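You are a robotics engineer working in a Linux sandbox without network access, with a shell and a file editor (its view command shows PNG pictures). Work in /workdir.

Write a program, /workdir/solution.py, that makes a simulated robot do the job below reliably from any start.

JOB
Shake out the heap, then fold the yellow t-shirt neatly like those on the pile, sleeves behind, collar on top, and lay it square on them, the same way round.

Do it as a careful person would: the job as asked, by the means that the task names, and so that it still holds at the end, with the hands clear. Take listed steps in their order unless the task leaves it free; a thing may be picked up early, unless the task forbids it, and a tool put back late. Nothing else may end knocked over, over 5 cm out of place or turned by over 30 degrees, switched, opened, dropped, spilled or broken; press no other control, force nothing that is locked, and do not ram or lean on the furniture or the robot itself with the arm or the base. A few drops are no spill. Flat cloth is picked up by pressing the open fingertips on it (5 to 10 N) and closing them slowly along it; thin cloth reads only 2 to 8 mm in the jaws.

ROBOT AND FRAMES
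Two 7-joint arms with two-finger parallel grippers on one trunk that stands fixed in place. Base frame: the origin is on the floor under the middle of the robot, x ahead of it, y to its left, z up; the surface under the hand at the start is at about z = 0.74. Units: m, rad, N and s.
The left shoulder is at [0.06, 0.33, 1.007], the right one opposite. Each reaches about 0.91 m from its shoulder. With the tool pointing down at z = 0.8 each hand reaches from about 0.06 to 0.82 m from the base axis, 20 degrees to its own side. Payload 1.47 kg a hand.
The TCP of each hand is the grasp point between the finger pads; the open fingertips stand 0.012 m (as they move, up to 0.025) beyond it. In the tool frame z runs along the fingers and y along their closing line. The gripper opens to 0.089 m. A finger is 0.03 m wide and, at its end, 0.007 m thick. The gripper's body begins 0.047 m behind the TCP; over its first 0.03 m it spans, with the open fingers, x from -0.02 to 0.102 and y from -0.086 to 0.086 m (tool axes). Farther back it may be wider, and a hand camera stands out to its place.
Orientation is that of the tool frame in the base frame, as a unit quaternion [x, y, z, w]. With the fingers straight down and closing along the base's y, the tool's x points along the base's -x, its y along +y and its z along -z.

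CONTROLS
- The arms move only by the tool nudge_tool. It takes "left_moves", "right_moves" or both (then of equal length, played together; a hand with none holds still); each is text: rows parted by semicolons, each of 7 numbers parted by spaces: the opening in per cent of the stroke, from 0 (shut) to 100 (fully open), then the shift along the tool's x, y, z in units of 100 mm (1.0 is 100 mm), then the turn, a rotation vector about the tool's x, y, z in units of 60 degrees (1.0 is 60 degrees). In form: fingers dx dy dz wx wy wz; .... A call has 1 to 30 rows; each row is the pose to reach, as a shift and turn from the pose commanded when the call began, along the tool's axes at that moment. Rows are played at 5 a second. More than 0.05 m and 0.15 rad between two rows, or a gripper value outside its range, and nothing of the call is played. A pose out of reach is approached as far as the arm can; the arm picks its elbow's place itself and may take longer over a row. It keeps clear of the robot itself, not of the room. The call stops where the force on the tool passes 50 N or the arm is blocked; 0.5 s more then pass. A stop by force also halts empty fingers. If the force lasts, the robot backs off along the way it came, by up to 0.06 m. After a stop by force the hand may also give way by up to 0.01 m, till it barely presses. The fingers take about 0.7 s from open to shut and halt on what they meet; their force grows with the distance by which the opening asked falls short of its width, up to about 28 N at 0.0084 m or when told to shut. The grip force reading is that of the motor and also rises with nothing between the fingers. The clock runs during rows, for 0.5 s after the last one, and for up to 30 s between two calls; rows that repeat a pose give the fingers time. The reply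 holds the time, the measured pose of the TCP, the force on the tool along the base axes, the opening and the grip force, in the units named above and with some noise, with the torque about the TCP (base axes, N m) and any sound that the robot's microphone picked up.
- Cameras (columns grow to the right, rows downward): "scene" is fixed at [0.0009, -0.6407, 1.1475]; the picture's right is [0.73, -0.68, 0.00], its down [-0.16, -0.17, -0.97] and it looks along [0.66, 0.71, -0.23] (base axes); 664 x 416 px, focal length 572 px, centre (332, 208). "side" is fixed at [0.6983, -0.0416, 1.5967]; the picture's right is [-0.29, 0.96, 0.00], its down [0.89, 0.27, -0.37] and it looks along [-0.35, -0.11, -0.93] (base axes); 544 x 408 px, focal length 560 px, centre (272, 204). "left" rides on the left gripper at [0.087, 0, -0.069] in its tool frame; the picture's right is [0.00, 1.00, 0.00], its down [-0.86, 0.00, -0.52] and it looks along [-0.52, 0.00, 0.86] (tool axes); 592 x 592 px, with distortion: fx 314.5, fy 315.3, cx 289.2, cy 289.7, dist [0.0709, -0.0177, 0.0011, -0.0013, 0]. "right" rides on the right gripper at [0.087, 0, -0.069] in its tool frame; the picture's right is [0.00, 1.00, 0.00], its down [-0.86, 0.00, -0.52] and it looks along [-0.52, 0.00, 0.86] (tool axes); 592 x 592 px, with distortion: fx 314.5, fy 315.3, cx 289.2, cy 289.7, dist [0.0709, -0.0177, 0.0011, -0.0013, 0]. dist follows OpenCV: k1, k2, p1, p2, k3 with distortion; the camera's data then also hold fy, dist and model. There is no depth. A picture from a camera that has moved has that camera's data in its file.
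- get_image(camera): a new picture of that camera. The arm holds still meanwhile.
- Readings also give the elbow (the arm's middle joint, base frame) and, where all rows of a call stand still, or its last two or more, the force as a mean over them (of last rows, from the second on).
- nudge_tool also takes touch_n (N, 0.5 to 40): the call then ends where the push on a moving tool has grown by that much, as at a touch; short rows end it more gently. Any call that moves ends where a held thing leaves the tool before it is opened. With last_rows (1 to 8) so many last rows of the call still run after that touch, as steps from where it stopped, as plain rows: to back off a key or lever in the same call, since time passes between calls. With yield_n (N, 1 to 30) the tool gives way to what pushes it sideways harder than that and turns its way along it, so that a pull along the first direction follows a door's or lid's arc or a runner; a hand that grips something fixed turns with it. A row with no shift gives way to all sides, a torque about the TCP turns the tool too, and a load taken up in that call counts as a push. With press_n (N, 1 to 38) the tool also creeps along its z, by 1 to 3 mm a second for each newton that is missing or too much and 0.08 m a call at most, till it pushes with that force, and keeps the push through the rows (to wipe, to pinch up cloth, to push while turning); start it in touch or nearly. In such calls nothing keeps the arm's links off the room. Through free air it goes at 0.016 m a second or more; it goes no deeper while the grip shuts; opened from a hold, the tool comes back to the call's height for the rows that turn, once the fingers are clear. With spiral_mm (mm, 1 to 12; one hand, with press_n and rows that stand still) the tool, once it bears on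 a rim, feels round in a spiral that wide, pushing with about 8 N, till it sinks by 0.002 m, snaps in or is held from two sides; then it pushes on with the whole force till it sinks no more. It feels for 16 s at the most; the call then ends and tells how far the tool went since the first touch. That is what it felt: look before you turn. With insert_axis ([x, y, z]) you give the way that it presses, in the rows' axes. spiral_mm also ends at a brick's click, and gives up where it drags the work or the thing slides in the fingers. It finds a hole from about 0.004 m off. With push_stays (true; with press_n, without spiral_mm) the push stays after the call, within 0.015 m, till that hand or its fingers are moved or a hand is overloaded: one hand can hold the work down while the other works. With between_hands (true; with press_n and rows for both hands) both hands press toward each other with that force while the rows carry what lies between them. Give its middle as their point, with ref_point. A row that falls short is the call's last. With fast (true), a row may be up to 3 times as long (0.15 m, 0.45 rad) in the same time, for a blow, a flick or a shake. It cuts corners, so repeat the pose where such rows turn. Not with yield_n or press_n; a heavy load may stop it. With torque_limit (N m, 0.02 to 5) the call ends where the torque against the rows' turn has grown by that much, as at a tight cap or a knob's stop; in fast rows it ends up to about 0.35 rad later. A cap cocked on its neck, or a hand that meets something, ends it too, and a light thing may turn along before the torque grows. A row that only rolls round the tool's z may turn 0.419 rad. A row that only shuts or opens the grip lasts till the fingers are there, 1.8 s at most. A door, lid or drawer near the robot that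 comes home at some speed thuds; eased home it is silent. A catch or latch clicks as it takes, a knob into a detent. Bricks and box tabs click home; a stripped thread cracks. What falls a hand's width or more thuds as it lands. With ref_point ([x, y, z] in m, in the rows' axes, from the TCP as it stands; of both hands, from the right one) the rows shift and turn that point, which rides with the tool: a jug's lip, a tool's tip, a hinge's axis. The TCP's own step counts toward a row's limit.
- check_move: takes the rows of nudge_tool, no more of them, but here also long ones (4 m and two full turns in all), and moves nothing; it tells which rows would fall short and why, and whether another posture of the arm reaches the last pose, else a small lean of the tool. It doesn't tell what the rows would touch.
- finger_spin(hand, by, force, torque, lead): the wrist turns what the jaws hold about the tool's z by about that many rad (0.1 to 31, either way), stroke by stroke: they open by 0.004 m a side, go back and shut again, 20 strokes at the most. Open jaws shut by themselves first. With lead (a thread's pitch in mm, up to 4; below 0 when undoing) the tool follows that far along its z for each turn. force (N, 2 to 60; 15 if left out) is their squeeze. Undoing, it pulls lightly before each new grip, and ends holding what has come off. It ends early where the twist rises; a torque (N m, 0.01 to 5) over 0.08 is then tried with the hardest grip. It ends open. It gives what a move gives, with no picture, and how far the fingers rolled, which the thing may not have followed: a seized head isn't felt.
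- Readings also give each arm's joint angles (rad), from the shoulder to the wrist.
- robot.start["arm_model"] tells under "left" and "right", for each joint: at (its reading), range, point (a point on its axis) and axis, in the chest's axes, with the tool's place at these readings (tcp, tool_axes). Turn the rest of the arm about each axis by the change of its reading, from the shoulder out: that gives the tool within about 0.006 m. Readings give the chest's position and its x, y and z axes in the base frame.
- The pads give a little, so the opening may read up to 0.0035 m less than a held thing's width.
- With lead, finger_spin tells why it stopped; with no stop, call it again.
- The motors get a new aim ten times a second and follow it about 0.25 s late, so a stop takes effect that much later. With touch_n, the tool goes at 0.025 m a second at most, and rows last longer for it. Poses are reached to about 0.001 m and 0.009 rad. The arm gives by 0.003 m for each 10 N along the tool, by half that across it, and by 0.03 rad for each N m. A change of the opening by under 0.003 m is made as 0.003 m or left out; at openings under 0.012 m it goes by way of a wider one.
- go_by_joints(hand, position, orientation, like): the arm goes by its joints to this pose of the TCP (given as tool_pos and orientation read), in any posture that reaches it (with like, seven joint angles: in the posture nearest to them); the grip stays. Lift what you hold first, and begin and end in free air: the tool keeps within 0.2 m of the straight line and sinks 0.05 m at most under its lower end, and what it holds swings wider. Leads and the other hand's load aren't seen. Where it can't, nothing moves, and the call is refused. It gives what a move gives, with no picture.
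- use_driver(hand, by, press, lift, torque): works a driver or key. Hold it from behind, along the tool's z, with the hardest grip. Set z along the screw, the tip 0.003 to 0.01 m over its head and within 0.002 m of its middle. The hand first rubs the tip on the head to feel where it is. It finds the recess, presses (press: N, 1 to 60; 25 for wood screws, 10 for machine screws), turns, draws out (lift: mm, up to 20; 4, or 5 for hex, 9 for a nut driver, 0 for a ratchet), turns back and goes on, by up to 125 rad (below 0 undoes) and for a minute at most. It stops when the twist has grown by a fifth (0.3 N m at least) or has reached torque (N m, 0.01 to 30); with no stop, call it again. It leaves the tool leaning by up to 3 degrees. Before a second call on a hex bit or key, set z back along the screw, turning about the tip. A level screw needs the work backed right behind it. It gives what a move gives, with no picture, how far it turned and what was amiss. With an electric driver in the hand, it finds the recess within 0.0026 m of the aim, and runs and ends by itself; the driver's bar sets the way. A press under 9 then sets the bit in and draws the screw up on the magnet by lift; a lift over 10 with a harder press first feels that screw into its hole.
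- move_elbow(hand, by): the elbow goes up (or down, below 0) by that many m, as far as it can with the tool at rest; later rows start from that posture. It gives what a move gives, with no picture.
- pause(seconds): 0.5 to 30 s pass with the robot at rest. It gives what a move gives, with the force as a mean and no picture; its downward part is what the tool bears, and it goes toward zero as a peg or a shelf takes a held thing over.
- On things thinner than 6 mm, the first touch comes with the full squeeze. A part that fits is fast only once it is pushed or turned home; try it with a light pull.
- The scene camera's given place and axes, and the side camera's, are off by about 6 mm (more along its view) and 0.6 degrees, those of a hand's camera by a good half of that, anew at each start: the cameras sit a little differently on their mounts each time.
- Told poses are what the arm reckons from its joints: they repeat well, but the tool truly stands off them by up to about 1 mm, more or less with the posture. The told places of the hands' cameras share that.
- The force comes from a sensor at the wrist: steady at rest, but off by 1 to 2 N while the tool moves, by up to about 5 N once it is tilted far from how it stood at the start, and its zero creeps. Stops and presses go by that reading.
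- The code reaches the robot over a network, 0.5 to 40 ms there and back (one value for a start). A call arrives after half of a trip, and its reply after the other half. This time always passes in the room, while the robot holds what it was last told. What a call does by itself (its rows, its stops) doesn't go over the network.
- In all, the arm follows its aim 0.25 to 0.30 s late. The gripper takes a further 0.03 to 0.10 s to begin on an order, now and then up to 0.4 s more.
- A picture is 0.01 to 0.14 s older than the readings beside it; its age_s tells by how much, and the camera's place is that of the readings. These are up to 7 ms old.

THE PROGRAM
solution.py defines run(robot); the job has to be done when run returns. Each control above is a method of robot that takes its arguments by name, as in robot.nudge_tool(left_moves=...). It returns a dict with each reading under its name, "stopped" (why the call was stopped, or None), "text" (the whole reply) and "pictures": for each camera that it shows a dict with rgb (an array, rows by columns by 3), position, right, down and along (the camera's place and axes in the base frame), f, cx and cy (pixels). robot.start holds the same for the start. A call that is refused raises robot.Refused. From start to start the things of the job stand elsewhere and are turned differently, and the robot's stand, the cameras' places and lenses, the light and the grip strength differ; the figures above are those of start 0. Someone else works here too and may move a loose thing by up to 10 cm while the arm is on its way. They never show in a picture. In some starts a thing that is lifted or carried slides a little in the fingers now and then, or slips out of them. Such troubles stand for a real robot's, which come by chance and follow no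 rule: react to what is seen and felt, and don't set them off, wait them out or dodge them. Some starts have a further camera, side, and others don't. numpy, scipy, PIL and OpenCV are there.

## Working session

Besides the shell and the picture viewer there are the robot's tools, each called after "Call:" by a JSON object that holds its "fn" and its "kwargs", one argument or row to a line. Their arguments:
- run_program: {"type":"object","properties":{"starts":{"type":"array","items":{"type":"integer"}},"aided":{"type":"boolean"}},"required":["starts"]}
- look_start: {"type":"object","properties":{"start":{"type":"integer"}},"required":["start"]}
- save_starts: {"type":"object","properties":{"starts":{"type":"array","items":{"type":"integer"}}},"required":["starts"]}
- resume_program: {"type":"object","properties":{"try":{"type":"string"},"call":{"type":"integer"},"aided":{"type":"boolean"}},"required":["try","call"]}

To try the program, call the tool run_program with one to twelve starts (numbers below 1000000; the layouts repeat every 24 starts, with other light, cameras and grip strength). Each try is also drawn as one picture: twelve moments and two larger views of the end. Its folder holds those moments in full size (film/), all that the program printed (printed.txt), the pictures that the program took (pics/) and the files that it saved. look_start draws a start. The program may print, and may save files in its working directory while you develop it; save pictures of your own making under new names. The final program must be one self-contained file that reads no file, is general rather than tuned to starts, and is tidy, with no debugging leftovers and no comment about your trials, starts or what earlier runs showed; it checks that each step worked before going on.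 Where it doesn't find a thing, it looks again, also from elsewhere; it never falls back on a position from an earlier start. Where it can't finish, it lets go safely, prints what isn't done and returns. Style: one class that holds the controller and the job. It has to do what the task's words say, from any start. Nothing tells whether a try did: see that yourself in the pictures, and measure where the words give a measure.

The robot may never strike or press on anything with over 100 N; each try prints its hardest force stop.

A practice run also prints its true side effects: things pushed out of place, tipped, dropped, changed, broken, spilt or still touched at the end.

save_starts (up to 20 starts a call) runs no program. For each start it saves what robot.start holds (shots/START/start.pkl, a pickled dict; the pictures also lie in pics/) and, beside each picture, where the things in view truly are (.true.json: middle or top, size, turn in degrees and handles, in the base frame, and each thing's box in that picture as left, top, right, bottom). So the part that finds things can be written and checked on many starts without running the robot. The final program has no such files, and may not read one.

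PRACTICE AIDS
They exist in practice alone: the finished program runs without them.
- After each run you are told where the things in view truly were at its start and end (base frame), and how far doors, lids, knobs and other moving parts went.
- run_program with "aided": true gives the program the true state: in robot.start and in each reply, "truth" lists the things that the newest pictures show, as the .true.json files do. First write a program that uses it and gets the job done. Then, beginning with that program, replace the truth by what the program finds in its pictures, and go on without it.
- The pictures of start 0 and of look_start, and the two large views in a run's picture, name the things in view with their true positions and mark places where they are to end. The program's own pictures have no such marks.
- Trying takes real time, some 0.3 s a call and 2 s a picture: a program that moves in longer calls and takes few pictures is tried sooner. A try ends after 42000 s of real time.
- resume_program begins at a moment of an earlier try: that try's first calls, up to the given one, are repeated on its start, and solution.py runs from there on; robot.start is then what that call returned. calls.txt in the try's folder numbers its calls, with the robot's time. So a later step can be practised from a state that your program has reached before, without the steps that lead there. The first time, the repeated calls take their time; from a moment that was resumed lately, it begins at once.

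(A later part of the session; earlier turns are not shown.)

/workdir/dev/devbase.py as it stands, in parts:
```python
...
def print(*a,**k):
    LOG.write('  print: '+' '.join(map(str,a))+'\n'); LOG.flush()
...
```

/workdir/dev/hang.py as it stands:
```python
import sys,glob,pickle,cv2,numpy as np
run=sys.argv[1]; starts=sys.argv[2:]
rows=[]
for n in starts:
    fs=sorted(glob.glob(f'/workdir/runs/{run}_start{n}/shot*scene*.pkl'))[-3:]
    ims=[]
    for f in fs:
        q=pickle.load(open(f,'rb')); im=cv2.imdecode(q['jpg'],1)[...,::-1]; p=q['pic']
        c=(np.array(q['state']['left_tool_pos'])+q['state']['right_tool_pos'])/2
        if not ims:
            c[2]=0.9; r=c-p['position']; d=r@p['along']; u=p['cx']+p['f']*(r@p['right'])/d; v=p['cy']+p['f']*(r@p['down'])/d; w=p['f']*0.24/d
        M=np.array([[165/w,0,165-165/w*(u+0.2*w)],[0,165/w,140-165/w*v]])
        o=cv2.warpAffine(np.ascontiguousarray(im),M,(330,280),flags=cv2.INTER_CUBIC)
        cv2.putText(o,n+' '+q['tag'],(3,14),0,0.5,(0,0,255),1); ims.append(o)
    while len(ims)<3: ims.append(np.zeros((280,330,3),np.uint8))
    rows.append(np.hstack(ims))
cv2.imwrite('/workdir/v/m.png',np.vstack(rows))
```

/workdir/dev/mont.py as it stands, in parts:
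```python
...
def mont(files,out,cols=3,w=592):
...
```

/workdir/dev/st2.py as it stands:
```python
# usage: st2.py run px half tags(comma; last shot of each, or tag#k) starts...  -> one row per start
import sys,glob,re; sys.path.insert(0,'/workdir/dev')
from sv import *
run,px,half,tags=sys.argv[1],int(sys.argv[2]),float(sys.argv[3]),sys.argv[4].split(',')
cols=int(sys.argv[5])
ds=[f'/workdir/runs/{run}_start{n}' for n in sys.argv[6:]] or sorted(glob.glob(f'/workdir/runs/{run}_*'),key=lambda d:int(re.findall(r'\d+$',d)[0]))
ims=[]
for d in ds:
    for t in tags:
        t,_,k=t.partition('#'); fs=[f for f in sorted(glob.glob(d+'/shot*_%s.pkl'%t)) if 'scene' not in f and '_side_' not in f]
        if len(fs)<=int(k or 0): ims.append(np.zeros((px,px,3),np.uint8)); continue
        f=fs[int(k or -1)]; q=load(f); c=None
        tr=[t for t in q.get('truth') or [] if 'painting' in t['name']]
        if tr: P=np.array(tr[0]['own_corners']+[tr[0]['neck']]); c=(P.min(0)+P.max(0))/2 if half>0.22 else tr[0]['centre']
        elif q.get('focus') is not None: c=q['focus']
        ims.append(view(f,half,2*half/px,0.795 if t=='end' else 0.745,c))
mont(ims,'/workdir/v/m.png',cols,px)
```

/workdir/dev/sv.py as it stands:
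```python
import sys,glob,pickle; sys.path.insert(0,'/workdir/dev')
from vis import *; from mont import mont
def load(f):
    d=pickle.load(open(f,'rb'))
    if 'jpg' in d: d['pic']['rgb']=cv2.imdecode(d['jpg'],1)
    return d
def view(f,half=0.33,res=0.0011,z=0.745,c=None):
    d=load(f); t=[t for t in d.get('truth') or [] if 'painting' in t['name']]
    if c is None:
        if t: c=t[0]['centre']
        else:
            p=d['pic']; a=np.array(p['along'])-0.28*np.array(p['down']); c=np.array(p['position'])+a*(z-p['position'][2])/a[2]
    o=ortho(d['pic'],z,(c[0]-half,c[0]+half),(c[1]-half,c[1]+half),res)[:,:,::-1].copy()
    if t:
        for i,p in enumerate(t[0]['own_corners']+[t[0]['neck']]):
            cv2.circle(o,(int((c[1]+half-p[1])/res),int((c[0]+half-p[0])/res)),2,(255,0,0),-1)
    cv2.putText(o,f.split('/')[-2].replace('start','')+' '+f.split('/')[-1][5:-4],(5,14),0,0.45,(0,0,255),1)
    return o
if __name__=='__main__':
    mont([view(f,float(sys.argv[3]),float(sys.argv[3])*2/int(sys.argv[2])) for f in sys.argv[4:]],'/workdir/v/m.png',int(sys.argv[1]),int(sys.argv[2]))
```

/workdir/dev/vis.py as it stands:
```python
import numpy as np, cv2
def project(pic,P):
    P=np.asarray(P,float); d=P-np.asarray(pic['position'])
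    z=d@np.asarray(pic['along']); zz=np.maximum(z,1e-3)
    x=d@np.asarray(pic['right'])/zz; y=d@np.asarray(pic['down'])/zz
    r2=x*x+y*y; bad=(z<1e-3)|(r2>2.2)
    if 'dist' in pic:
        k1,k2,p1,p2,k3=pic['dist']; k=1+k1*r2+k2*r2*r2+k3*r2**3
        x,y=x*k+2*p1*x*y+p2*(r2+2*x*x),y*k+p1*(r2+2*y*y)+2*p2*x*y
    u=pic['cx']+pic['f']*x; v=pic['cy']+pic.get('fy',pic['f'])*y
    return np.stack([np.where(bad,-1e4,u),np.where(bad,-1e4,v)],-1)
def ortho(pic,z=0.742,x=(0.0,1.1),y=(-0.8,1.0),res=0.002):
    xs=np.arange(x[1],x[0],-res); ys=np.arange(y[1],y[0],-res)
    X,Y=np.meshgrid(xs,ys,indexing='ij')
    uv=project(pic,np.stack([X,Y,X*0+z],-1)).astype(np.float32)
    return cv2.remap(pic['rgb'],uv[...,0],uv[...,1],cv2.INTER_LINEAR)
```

Call:
{"fn": "run_program", "kwargs": {
  "starts": [72,73,74,75,77,80,82,84,85,86,91,92],
  "aided": true
}}

```text
start 72: the program ran to its end; ended at 349 s after 194 calls; force stops 0; side effects: none; picture: runs/017_start72/film.png
truly, at the start (base frame, m): yellow painting t-shirt middle [0.581, -0.052, 0.772], its own corners (two of the hem, then the upper outer ends) [[0.66, -0.063, 0.741], [0.587, -0.057, 0.741], [0.551, 0.054, 0.741], [0.621, -0.138, 0.741]], the middle of its top edge [0.503, -0.015, 0.745], 21% lying open; folded yellow t-shirt middle [0.646, -0.321, 0.771], turned -99.0 degrees; folded yellow t-shirt middle [0.656, -0.324, 0.75], turned -101.0 degrees; white wavy ring middle [0.59, -0.567, 0.745], turned -38.0 degrees
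truly, at the end (base frame, m): yellow painting t-shirt middle [0.644, -0.321, 0.798], its own corners (two of the hem, then the upper outer ends) [[0.723, -0.308, 0.817], [0.728, -0.362, 0.784], [0.617, -0.344, 0.793], [0.628, -0.304, 0.787]], the middle of its top edge [0.73, -0.324, 0.792], 23% lying open; folded yellow t-shirt middle [0.646, -0.321, 0.771], turned -99.0 degrees; folded yellow t-shirt middle [0.656, -0.324, 0.75], turned -101.0 degrees; white wavy ring middle [0.59, -0.567, 0.745], turned -38.0 degrees

start 73: the program ran to its end; ended at 369 s after 208 calls; force stops 0; side effects: none; picture: runs/017_start73/film.png
truly, at the start (base frame, m): yellow painting t-shirt middle [0.463, 0.067, 0.772], its own corners (two of the hem, then the upper outer ends) [[0.542, 0.062, 0.741], [0.469, 0.063, 0.741], [0.426, 0.172, 0.741], [0.508, -0.016, 0.741]], the middle of its top edge [0.382, 0.1, 0.745], 21% lying open; folded yellow t-shirt middle [0.613, -0.133, 0.771], turned -107.0 degrees; folded yellow t-shirt middle [0.623, -0.132, 0.75], turned -109.0 degrees; white wavy ring middle [0.54, -0.367, 0.745], turned -38.0 degrees
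truly, at the end (base frame, m): yellow painting t-shirt middle [0.607, -0.131, 0.799], its own corners (two of the hem, then the upper outer ends) [[0.659, -0.131, 0.783], [0.675, -0.174, 0.783], [0.613, -0.098, 0.79], [0.622, -0.157, 0.798]], the middle of its top edge [0.687, -0.165, 0.783], 21% lying open; folded yellow t-shirt middle [0.613, -0.133, 0.771], turned -107.0 degrees; folded yellow t-shirt middle [0.623, -0.132, 0.75], turned -109.0 degrees; white wavy ring middle [0.54, -0.367, 0.745], turned -38.0 degrees

start 74: the program ran to its end; ended at 359 s after 198 calls; force stops 0; side effects: none; picture: runs/017_start74/film.png
truly, at the start (base frame, m): yellow painting t-shirt middle [0.519, 0.292, 0.772], its own corners (two of the hem, then the upper outer ends) [[0.594, 0.268, 0.741], [0.524, 0.287, 0.741], [0.508, 0.403, 0.741], [0.542, 0.201, 0.741]], the middle of its top edge [0.449, 0.343, 0.745], 21% lying open; folded yellow t-shirt middle [0.654, 0.011, 0.771], turned -114.0 degrees; folded yellow t-shirt middle [0.664, 0.016, 0.75], turned -116.0 degrees; white wavy ring middle [0.54, -0.218, 0.745], turned -38.0 degrees; white wavy ring middle [0.66, -0.217, 0.745], turned -83.0 degrees
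truly, at the end (base frame, m): yellow painting t-shirt middle [0.653, 0.008, 0.799], its own corners (two of the hem, then the upper outer ends) [[0.743, -0.001, 0.784], [0.703, -0.048, 0.783], [0.641, 0.031, 0.794], [0.669, 0.022, 0.803]], the middle of its top edge [0.721, -0.035, 0.783], 22% lying open; folded yellow t-shirt middle [0.655, 0.011, 0.771], turned -114.0 degrees; folded yellow t-shirt middle [0.664, 0.016, 0.75], turned -116.0 degrees; white wavy ring middle [0.54, -0.218, 0.745], turned -38.0 degrees; white wavy ring middle [0.66, -0.217, 0.745], turned -83.0 degrees

start 75: the program ran to its end; ended at 321 s after 176 calls; force stops 0; side effects: none; picture: runs/017_start75/film.png
truly, at the start (base frame, m): yellow painting t-shirt middle [0.519, 0.137, 0.772], its own corners (two of the hem, then the upper outer ends) [[0.593, 0.109, 0.741], [0.523, 0.131, 0.741], [0.513, 0.247, 0.741], [0.538, 0.044, 0.741]], the middle of its top edge [0.451, 0.191, 0.745], 20% lying open; folded yellow t-shirt middle [0.655, -0.157, 0.771], turned -93.0 degrees; folded yellow t-shirt middle [0.665, -0.158, 0.75], turned -96.0 degrees; white wavy ring middle [0.59, -0.368, 0.745], turned -38.0 degrees
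truly, at the end (base frame, m): yellow painting t-shirt middle [0.568, 0.225, 0.749], its own corners (two of the hem, then the upper outer ends) [[0.357, 0.197, 0.752], [0.355, 0.259, 0.755], [0.649, 0.213, 0.765], [0.667, 0.22, 0.752]], the middle of its top edge [0.75, 0.247, 0.742], 49% lying open; white wavy ring middle [0.59, -0.368, 0.745], turned -38.0 degrees

start 77: the program ran to its end; ended at 314 s after 180 calls; force stops 0; side effects: none; picture: runs/017_start77/film.png
truly, at the start (base frame, m): yellow painting t-shirt middle [0.483, 0.07, 0.772], its own corners (two of the hem, then the upper outer ends) [[0.562, 0.063, 0.741], [0.489, 0.066, 0.741], [0.448, 0.175, 0.741], [0.526, -0.014, 0.741]], the middle of its top edge [0.403, 0.105, 0.745], 21% lying open
truly, at the end (base frame, m): yellow painting t-shirt middle [0.714, -0.175, 0.8], its own corners (two of the hem, then the upper outer ends) [[0.798, -0.177, 0.783], [0.772, -0.229, 0.786], [0.669, -0.192, 0.794], [0.709, -0.163, 0.795]], the middle of its top edge [0.801, -0.189, 0.796], 21% lying open; folded yellow t-shirt middle [0.713, -0.182, 0.771], turned -107.0 degrees; folded yellow t-shirt middle [0.723, -0.18, 0.75], turned -110.0 degrees; white wavy ring middle [0.66, -0.417, 0.745], turned -83.0 degrees; white wavy ring middle [0.54, -0.417, 0.745], turned -38.0 degrees

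start 80: the program ran to its end; ended at 55 s after 27 calls; force stops 0; side effects: paint tee is still touched; picture: runs/017_start80/film.png
truly, at the start (base frame, m): yellow painting t-shirt middle [0.565, 0.36, 0.772], its own corners (two of the hem, then the upper outer ends) [[0.643, 0.376, 0.741], [0.572, 0.357, 0.741], [0.502, 0.45, 0.741], [0.631, 0.291, 0.741]], the middle of its top edge [0.479, 0.37, 0.745], 20% lying open; folded yellow t-shirt middle [0.538, 0.064, 0.771], turned -69.0 degrees; folded yellow t-shirt middle [0.546, 0.073, 0.75], turned -72.0 degrees; white wavy ring middle [0.59, -0.167, 0.745], turned -38.0 degrees; white wavy ring middle [0.71, -0.167, 0.745], turned -83.0 degrees; orange wavy ring middle [0.59, -0.292, 0.745], turned -97.0 degrees
truly, at the end (base frame, m): yellow painting t-shirt middle [0.512, 0.679, 0.906], its own corners (two of the hem, then the upper outer ends) [[0.524, 0.563, 0.742], [0.568, 0.682, 0.845], [0.518, 0.688, 1.151], [0.52, 0.758, 0.723]], the middle of its top edge [0.61, 0.657, 0.939], 16% lying open
ERR RuntimeError('the shirt slipped out of the fingers')

start 82: the program ran to its end; ended at 359 s after 199 calls; force stops 0; side effects: none; picture: runs/017_start82/film.png
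truly, at the start (base frame, m): yellow painting t-shirt middle [0.463, 0.297, 0.772], its own corners (two of the hem, then the upper outer ends) [[0.54, 0.278, 0.741], [0.469, 0.292, 0.741], [0.446, 0.406, 0.741], [0.493, 0.207, 0.741]], the middle of its top edge [0.39, 0.344, 0.745], 20% lying open; folded yellow t-shirt middle [0.602, 0.001, 0.771], turned -100.0 degrees; folded yellow t-shirt middle [0.612, -0.002, 0.75], turned -102.0 degrees
truly, at the end (base frame, m): yellow painting t-shirt middle [0.591, 0.004, 0.798], its own corners (two of the hem, then the upper outer ends) [[0.689, 0.014, 0.792], [0.68, -0.05, 0.791], [0.551, 0.016, 0.789], [0.571, 0.038, 0.787]], the middle of its top edge [0.677, -0.024, 0.799], 24% lying open; folded yellow t-shirt middle [0.602, 0.001, 0.771], turned -100.0 degrees; folded yellow t-shirt middle [0.612, -0.002, 0.75], turned -102.0 degrees; white wavy ring middle [0.54, -0.217, 0.745], turned -38.0 degrees; white wavy ring middle [0.66, -0.217, 0.745], turned -83.0 degrees

start 84: the program ran to its end; ended at 361 s after 190 calls; force stops 0; side effects: none; picture: runs/017_start84/film.png
truly, at the start (base frame, m): yellow painting t-shirt middle [0.63, -0.202, 0.772], its own corners (two of the hem, then the upper outer ends) [[0.706, -0.224, 0.741], [0.635, -0.207, 0.741], [0.617, -0.092, 0.741], [0.656, -0.293, 0.741]], the middle of its top edge [0.559, -0.152, 0.745], 20% lying open; folded yellow t-shirt middle [0.642, -0.446, 0.771], turned -73.0 degrees; folded yellow t-shirt middle [0.651, -0.435, 0.75], turned -75.0 degrees; white wavy ring middle [0.59, -0.667, 0.745], turned -38.0 degrees; white wavy ring middle [0.71, -0.667, 0.745], turned -83.0 degrees
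truly, at the end (base frame, m): yellow painting t-shirt middle [0.634, -0.43, 0.796], its own corners (two of the hem, then the upper outer ends) [[0.694, -0.373, 0.788], [0.718, -0.436, 0.792], [0.613, -0.415, 0.795], [0.662, -0.445, 0.798]], the middle of its top edge [0.708, -0.398, 0.785], 24% lying open; folded yellow t-shirt middle [0.642, -0.446, 0.771], turned -73.0 degrees; folded yellow t-shirt middle [0.651, -0.435, 0.75], turned -75.0 degrees; white wavy ring middle [0.59, -0.667, 0.745], turned -38.0 degrees

start 85: the program ran to its end; ended at 353 s after 197 calls; force stops 0; side effects: none; picture: runs/017_start85/film.png
truly, at the start (base frame, m): yellow painting t-shirt middle [0.56, -0.118, 0.772], its own corners (two of the hem, then the upper outer ends) [[0.637, -0.099, 0.741], [0.567, -0.121, 0.741], [0.493, -0.031, 0.741], [0.628, -0.184, 0.741]], the middle of its top edge [0.473, -0.112, 0.745], 20% lying open; folded yellow t-shirt middle [0.592, -0.341, 0.771], turned -105.0 degrees; folded yellow t-shirt middle [0.601, -0.34, 0.75], turned -107.0 degrees; white wavy ring middle [0.64, -0.567, 0.745], turned -38.0 degrees
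truly, at the end (base frame, m): yellow painting t-shirt middle [0.597, -0.34, 0.796], its own corners (two of the hem, then the upper outer ends) [[0.687, -0.333, 0.794], [0.65, -0.394, 0.788], [0.582, -0.337, 0.805], [0.592, -0.301, 0.786]], the middle of its top edge [0.673, -0.364, 0.783], 25% lying open; folded yellow t-shirt middle [0.592, -0.341, 0.771], turned -105.0 degrees; folded yellow t-shirt middle [0.602, -0.34, 0.75], turned -107.0 degrees; white wavy ring middle [0.64, -0.567, 0.745], turned -38.0 degrees

start 86: the program ran to its end; ended at 353 s after 192 calls; force stops 0; side effects: none; picture: runs/017_start86/film.png
truly, at the start (base frame, m): yellow painting t-shirt middle [0.596, 0.123, 0.772], its own corners (two of the hem, then the upper outer ends) [[0.671, 0.098, 0.741], [0.601, 0.117, 0.741], [0.586, 0.233, 0.741], [0.618, 0.031, 0.741]], the middle of its top edge [0.526, 0.174, 0.745], 21% lying open; folded yellow t-shirt middle [0.762, -0.161, 0.771], turned -61.0 degrees; folded yellow t-shirt middle [0.768, -0.157, 0.75], turned -64.0 degrees; white wavy ring middle [0.59, -0.367, 0.745], turned -38.0 degrees
truly, at the end (base frame, m): yellow painting t-shirt middle [0.765, -0.171, 0.799], its own corners (two of the hem, then the upper outer ends) [[0.817, -0.097, 0.792], [0.856, -0.155, 0.802], [0.752, -0.169, 0.792], [0.768, -0.142, 0.786]], the middle of its top edge [0.837, -0.172, 0.829], 22% lying open; folded yellow t-shirt middle [0.762, -0.161, 0.771], turned -61.0 degrees; folded yellow t-shirt middle [0.768, -0.157, 0.75], turned -64.0 degrees; white wavy ring middle [0.71, -0.367, 0.745], turned -83.0 degrees; white wavy ring middle [0.59, -0.367, 0.745], turned -38.0 degrees

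start 91: the program ran to its end; ended at 338 s after 189 calls; force stops 0; side effects: none; picture: runs/017_start91/film.png
truly, at the start (base frame, m): yellow painting t-shirt middle [0.544, 0.034, 0.772], its own corners (two of the hem, then the upper outer ends) [[0.621, 0.015, 0.741], [0.55, 0.029, 0.741], [0.526, 0.143, 0.741], [0.574, -0.055, 0.741]], the middle of its top edge [0.471, 0.08, 0.745], 21% lying open; folded yellow t-shirt middle [0.742, -0.193, 0.771], turned -94.0 degrees; folded yellow t-shirt middle [0.752, -0.193, 0.75], turned -96.0 degrees
truly, at the end (base frame, m): yellow painting t-shirt middle [0.75, -0.19, 0.799], its own corners (two of the hem, then the upper outer ends) [[0.811, -0.163, 0.787], [0.809, -0.243, 0.788], [0.732, -0.215, 0.787], [0.75, -0.152, 0.79]], the middle of its top edge [0.804, -0.199, 0.783], 22% lying open; folded yellow t-shirt middle [0.742, -0.193, 0.771], turned -94.0 degrees; folded yellow t-shirt middle [0.752, -0.193, 0.75], turned -96.0 degrees; white wavy ring middle [0.64, -0.417, 0.745], turned -38.0 degrees; white wavy ring middle [0.76, -0.417, 0.745], turned -83.0 degrees

start 92: the program ran to its end; ended at 346 s after 192 calls; force stops 0; side effects: none; picture: runs/017_start92/film.png
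truly, at the start (base frame, m): yellow painting t-shirt middle [0.472, 0.013, 0.772], its own corners (two of the hem, then the upper outer ends) [[0.55, 0.027, 0.741], [0.479, 0.011, 0.741], [0.411, 0.106, 0.741], [0.536, -0.056, 0.741]], the middle of its top edge [0.386, 0.026, 0.745], 20% lying open; folded yellow t-shirt middle [0.544, -0.257, 0.771], turned -123.0 degrees; folded yellow t-shirt middle [0.552, -0.255, 0.75], turned -126.0 degrees
truly, at the end (base frame, m): yellow painting t-shirt middle [0.535, -0.232, 0.794], its own corners (two of the hem, then the upper outer ends) [[0.608, -0.274, 0.783], [0.493, -0.087, 0.742], [0.529, -0.237, 0.783], [0.514, -0.293, 0.789]], the middle of its top edge [0.619, -0.3, 0.784], 29% lying open; folded yellow t-shirt middle [0.544, -0.257, 0.771], turned -123.0 degrees; folded yellow t-shirt middle [0.552, -0.255, 0.75], turned -126.0 degrees; white wavy ring middle [0.54, -0.468, 0.745], turned -38.0 degrees
```

```bash
cd /workdir; python3 dev/st2.py 017 260 0.17 'half,turned,end' 6 2>&1 | tail -3; cp v/m.png v/a.png; python3 dev/st2.py 017 200 0.29 'lay2,lay3,lay4,side1' 8; for n in 72 73 74 75 77 80 82 84 85 86 91 92; do echo $n $(grep -h "layout" runs/017_start$n/log.txt | sed -e "s/'lay'.*'sleeve': 0.72, 'swing': 0.9,//" -e "s/'tilt': 0.04, 'over': 0.037,//" -e "s/'far': 0.05, 'ahead': 0.024,//" -e "s/'rise': 0.9,//") $(grep -c smooth runs/017_start$n/log.txt); done
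```

```text
72 print: layout 0 0 { 'catch': 0.032, 'sweep': 0.02, 'opening': 70.0, 'inset': 0.01, 'low': 0.022, 'pull': 0.012} 1
73 print: layout 1 1 { 'catch': 0.037, 'sweep': 0.02, 'opening': 80.0, 'inset': 0.018, 'low': 0.022, 'pull': 0.012} 0
74 print: layout 2 2 { 'catch': 0.032, 'sweep': 0.032, 'opening': 80.0, 'inset': 0.01, 'low': 0.014, 'pull': 0.02} 1
75 print: layout 3 3 { 'catch': 0.037, 'sweep': 0.032, 'opening': 70.0, 'inset': 0.018, 'low': 0.014, 'pull': 0.02} 0
77 print: layout 6 6 { 'catch': 0.032, 'sweep': 0.032, 'opening': 80.0, 'inset': 0.018, 'low': 0.014, 'pull': 0.02} 1
80 print: layout 8 5 { 'catch': 0.037, 'sweep': 0.02, 'opening': 80.0, 'inset': 0.01, 'low': 0.022, 'pull': 0.012} 0
82 print: layout 10 6 { 'catch': 0.032, 'sweep': 0.032, 'opening': 80.0, 'inset': 0.018, 'low': 0.014, 'pull': 0.02} 1
84 print: layout 12 7 { 'catch': 0.037, 'sweep': 0.032, 'opening': 70.0, 'inset': 0.01, 'low': 0.014, 'pull': 0.02} 0
85 print: layout 13 8 { 'catch': 0.032, 'sweep': 0.02, 'opening': 70.0, 'inset': 0.01, 'low': 0.022, 'pull': 0.012} 1
86 print: layout 14 9 { 'catch': 0.037, 'sweep': 0.02, 'opening': 80.0, 'inset': 0.018, 'low': 0.022, 'pull': 0.012} 0
91 print: layout 19 10 { 'catch': 0.032, 'sweep': 0.032, 'opening': 80.0, 'inset': 0.01, 'low': 0.014, 'pull': 0.02} 1
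92 print: layout 20 11 { 'catch': 0.037, 'sweep': 0.032, 'opening': 70.0, 'inset': 0.018, 'low': 0.014, 'pull': 0.02} 0
```

View /workdir/v/a.png

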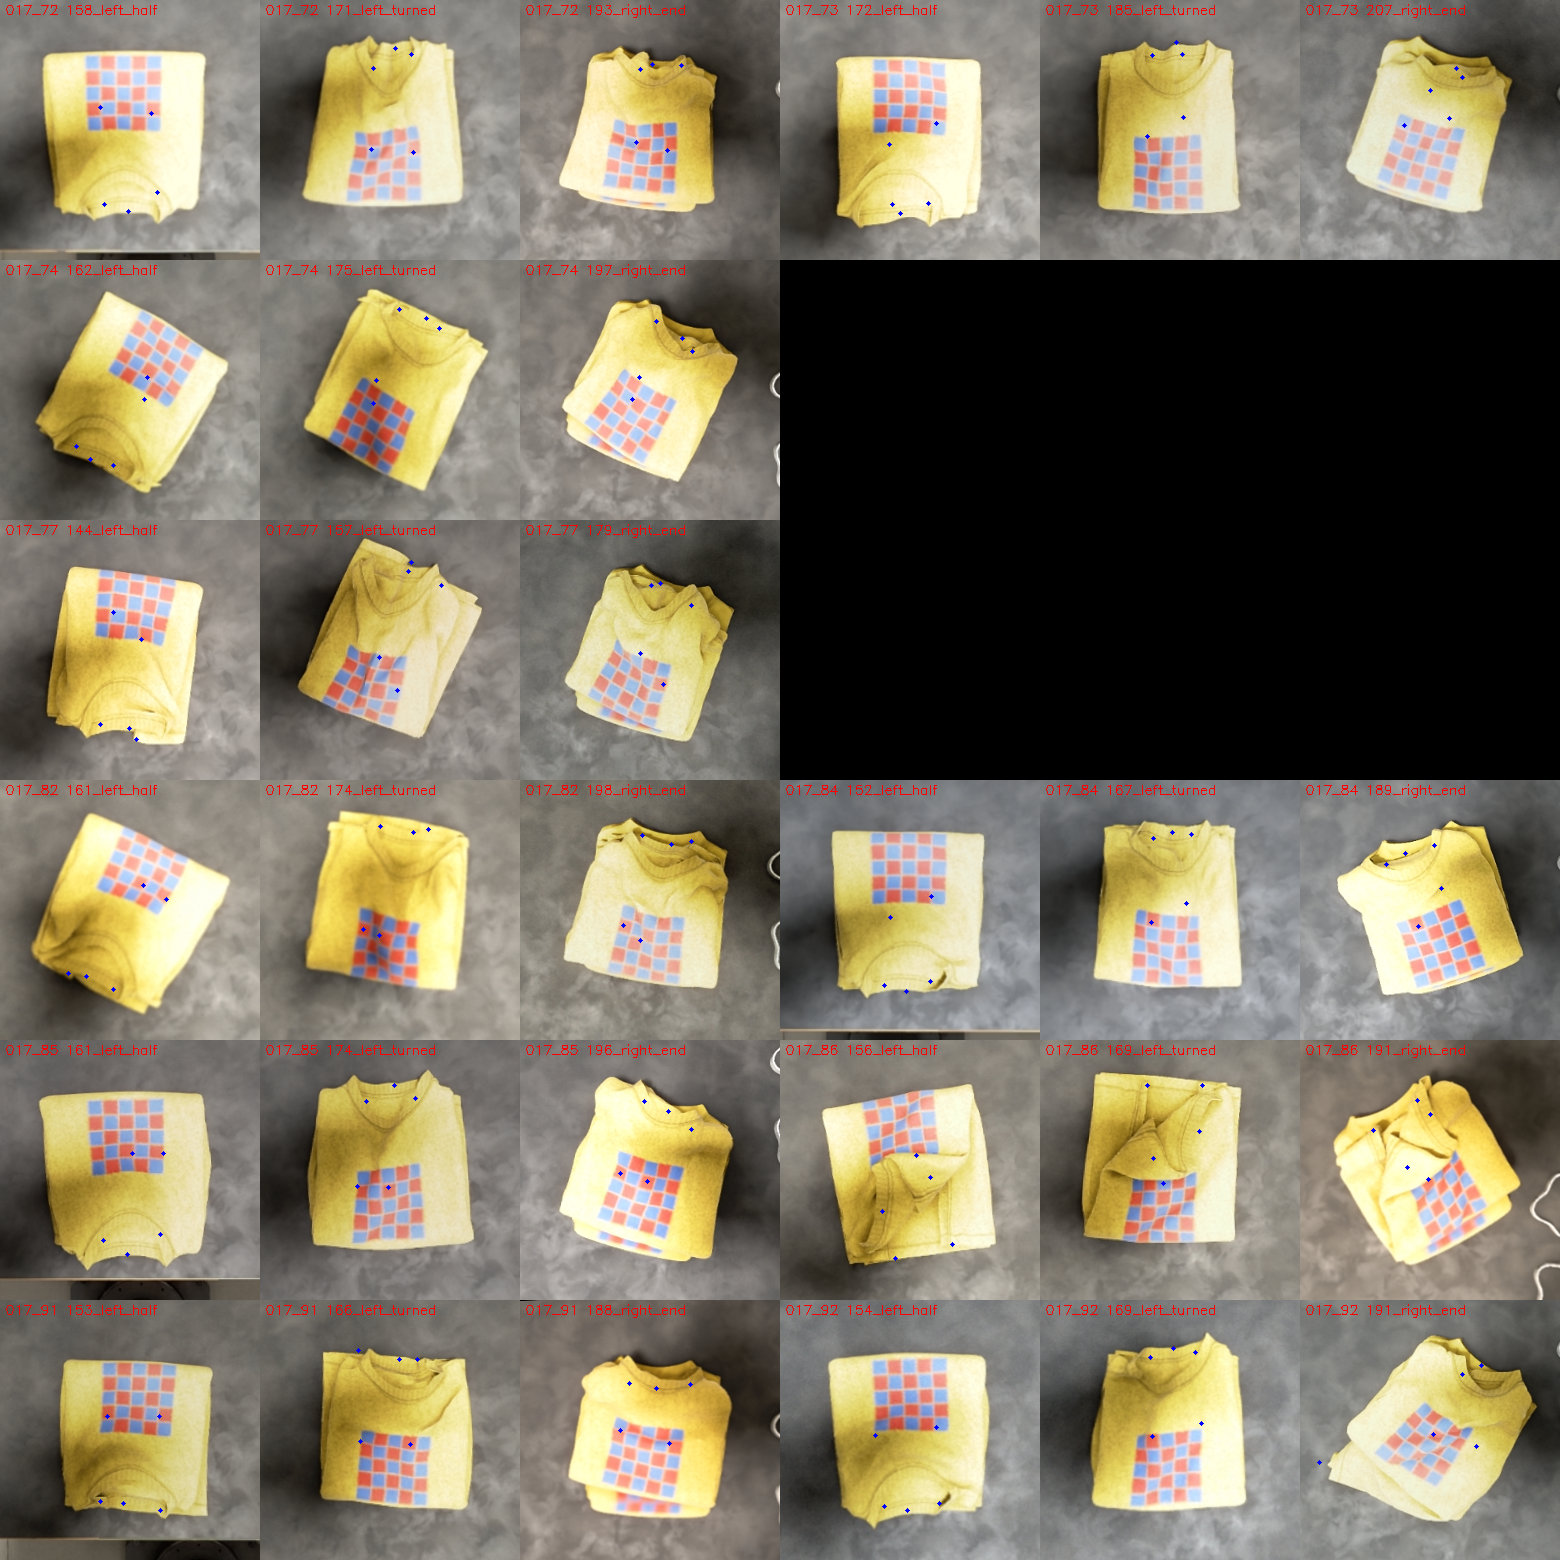

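View /workdir/v/m.png

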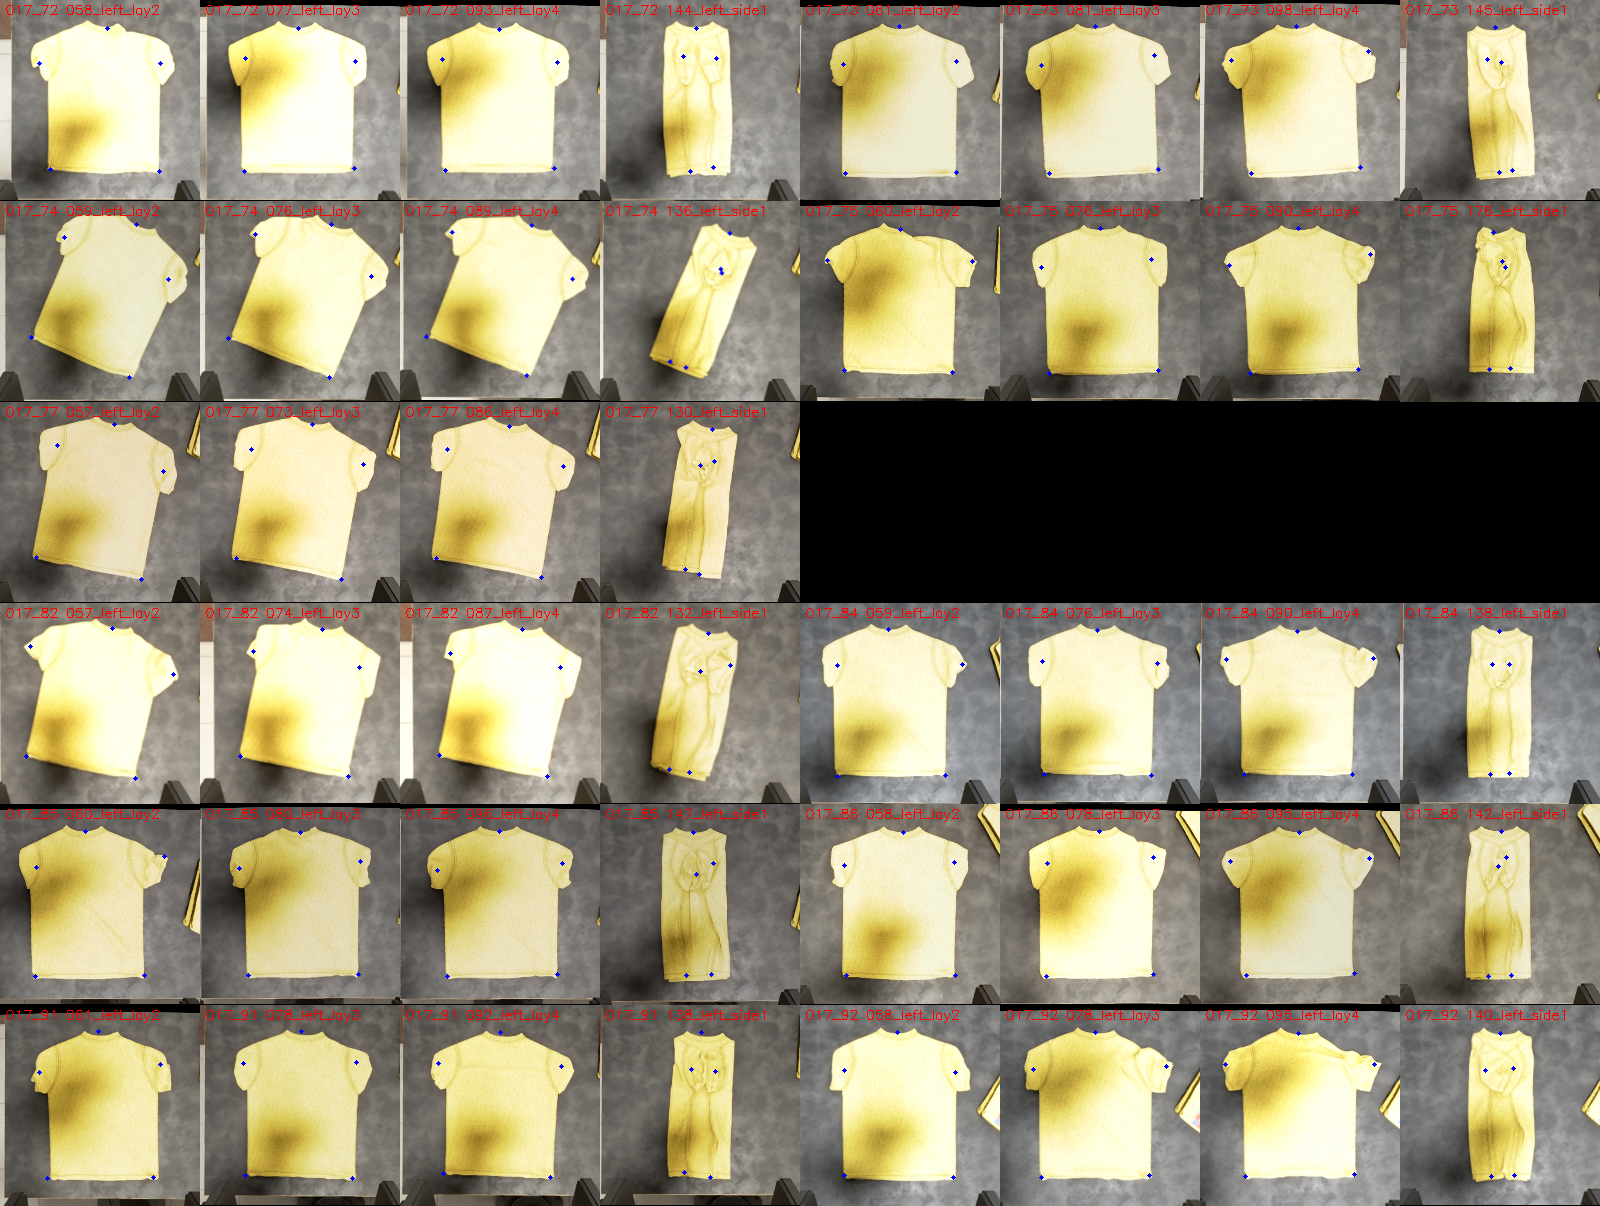

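```bash
cd /workdir; cat > dev/z2.py <<'E'
# end states, turned so that the pile's collar is up, with the pile's true outline
import sys,glob,re; sys.path.insert(0,'/workdir/dev')
from sv import *
run=sys.argv[1]; px=int(sys.argv[2]); cols=int(sys.argv[3]); tag=sys.argv[4]; ims=[]
ns=sys.argv[5:] or sorted((re.findall(r'\d+$',d)[0] for d in glob.glob(f'/workdir/runs/{run}_*')),key=int)
for n in ns:
    fs=sorted(glob.glob(f'/workdir/runs/{run}_start{n}/shot*right_{tag}.pkl'))
    if not fs: continue
    q=load(fs[-1]); pl=max((t for t in q['truth'] if 'folded' in t['name']),key=lambda t:t['centre'][2]); c=pl['centre']; a=pl['yaw']+90
    R=0.22; res=0.3/px; o=ortho(q['pic'],0.795,(c[0]-R,c[0]+R),(c[1]-R,c[1]+R),res)[:,:,::-1].copy(); m=o.shape[0]/2
    M=cv2.getRotationMatrix2D((m,m),-a,1); M[:,2]+=px/2-m; o=cv2.warpAffine(o,M,(px,px),flags=cv2.INTER_CUBIC)
    g=cv2.cvtColor(o,cv2.COLOR_BGR2LAB); g[...,0]=cv2.createCLAHE(1.5,(3,3)).apply(g[...,0]); o=cv2.cvtColor(g,cv2.COLOR_LAB2BGR)
    w,h=0.0945/res,0.1145/res; cv2.rectangle(o,(int(px/2-w),int(px/2-h)),(int(px/2+w),int(px/2+h)),(0,0,255),1)
    t=[t for t in q['truth'] if 'painting' in t['name']][0]; u=np.array([np.cos(np.radians(a)),np.sin(np.radians(a))])
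    for p in t['own_corners']+[t['neck']]:
        d=np.array(p[:2])-c[:2]; cv2.circle(o,(int(px/2-(d@[-u[1],u[0]])/res),int(px/2-d@u/res)),2,(255,0,0),-1)
    cv2.putText(o,'%s top %.3f neckz %.3f'%(n,t['top_z'],t['neck'][2]),(5,14),0,0.5,(0,0,255),1); ims.append(o)
    if n==ns[0]: print(t,pl)
mont(ims,'/workdir/v/m.png',cols,px)
E
python3 dev/z2.py 017 390 4 end 72 73 74 77 82 84 85 91; cp v/m.png v/a.png; python3 dev/hang.py 017 73 74 82 91; sed -n '/^\[19 /,$p' runs/017_start80/log.txt | sed 's/q([^)]*)//g' | cut -c1-220 | grep -v "^ *File\|^    "
```

```text
{'name': 'yellow painting t-shirt', 'centre': [0.644, -0.321, 0.798], 'corners': [[0.551, -0.414, 0.789], [0.727, -0.4, 0.79], [0.738, -0.255, 0.798], [0.574, -0.208, 0.8]], 'top_z': 0.832, 'own_corners': [[0.723, -0.308, 0.817], [0.728, -0.362, 0.784], [0.617, -0.344, 0.793], [0.628, -0.304, 0.787]], 'lies_open': 0.23, 'neck': [0.73, -0.324, 0.792]} {'name': 'folded yellow t-shirt', 'centre': [0.646, -0.321, 0.771], 'size': [0.189, 0.229, 0.021], 'yaw': -99.0, 'tilt': 0, 'foot_top_z': [0.761, 0.782]}
[19 29.7|59]   pic left heap [0.643 0.376 0.741 0.572 0.357 0.741 0.502 0.450 0.741 0.631 0.291 0.741] [0.479 0.370 0.745] 0.2 0.851 [0.461 0.388 0.650 0.272 0.672 0.324 0.501 0.469]
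[20 34.4|71]   . go_by 1 {'hand': 'left', 'like': '[-0.276 0.300 0.000 1.800 0.000 1.100 1.937]'} L[0.498 0.455 0.894] F[0.2, 0.0, -0.1] g0.0888/0 
[21 37.7|79]   . go_by 1 {'hand': 'right', 'like': '[0.779 0.300 0.000 1.800 0.000 1.100 -0.233]'} R[0.620 0.273 0.899] F[-0.1, -0.1, 0.4] g0.0888/0 
[22 39.7|83]   . nudge 1 {'fast': True} L[0.499 0.454 0.895] F[-0.1, -0.7, 0.0] g0.0440/0  R[0.620 0.273 0.899] F[0.0, 0.0, 0.3] g0.0440/0 
[23 40.8|96]   . nudge 3  L[0.499 0.454 0.775] F[0.2, -0.7, 0.6] g0.0440/0  R[0.621 0.275 0.782] F[0.2, 0.0, 1.7] g0.0440/0 
[24 42.2|133]   . nudge 4 {'press_n': 7} L[0.500 0.455 0.766] F[-1.2, -0.1, 6.3] g0.0443/2  R[0.624 0.279 0.772] F[-0.2, -1.1, 4.2] g0.0440/1 
[25 43.5|186]   . nudge 4 {'press_n': 7} L[0.500 0.455 0.766] F[-1.9, -0.4, 8.6] g0.0448/2  R[0.625 0.281 0.772] F[-0.8, -1.8, 5.3] g0.0443/1 
[26 52.3|512]   . nudge 10 {'press_n': 7} L[0.500 0.455 0.767] F[-2.0, -1.6, 8.0] g0.0051/6  R[0.627 0.286 0.772] F[-2.0, 0.3, 8.0] g0.0016/2 
[27 55.4|596]   . nudge 12  L[0.518 0.692 1.171] F[-0.2, -0.1, -0.5] g0.0049/5  R[0.380 0.311 1.165] F[-0.1, 0.1, 0.9] g0.0000/23 
Traceback (most recent call last):
RuntimeError: the shirt slipped out of the fingers
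[27 55.4|596] end
```

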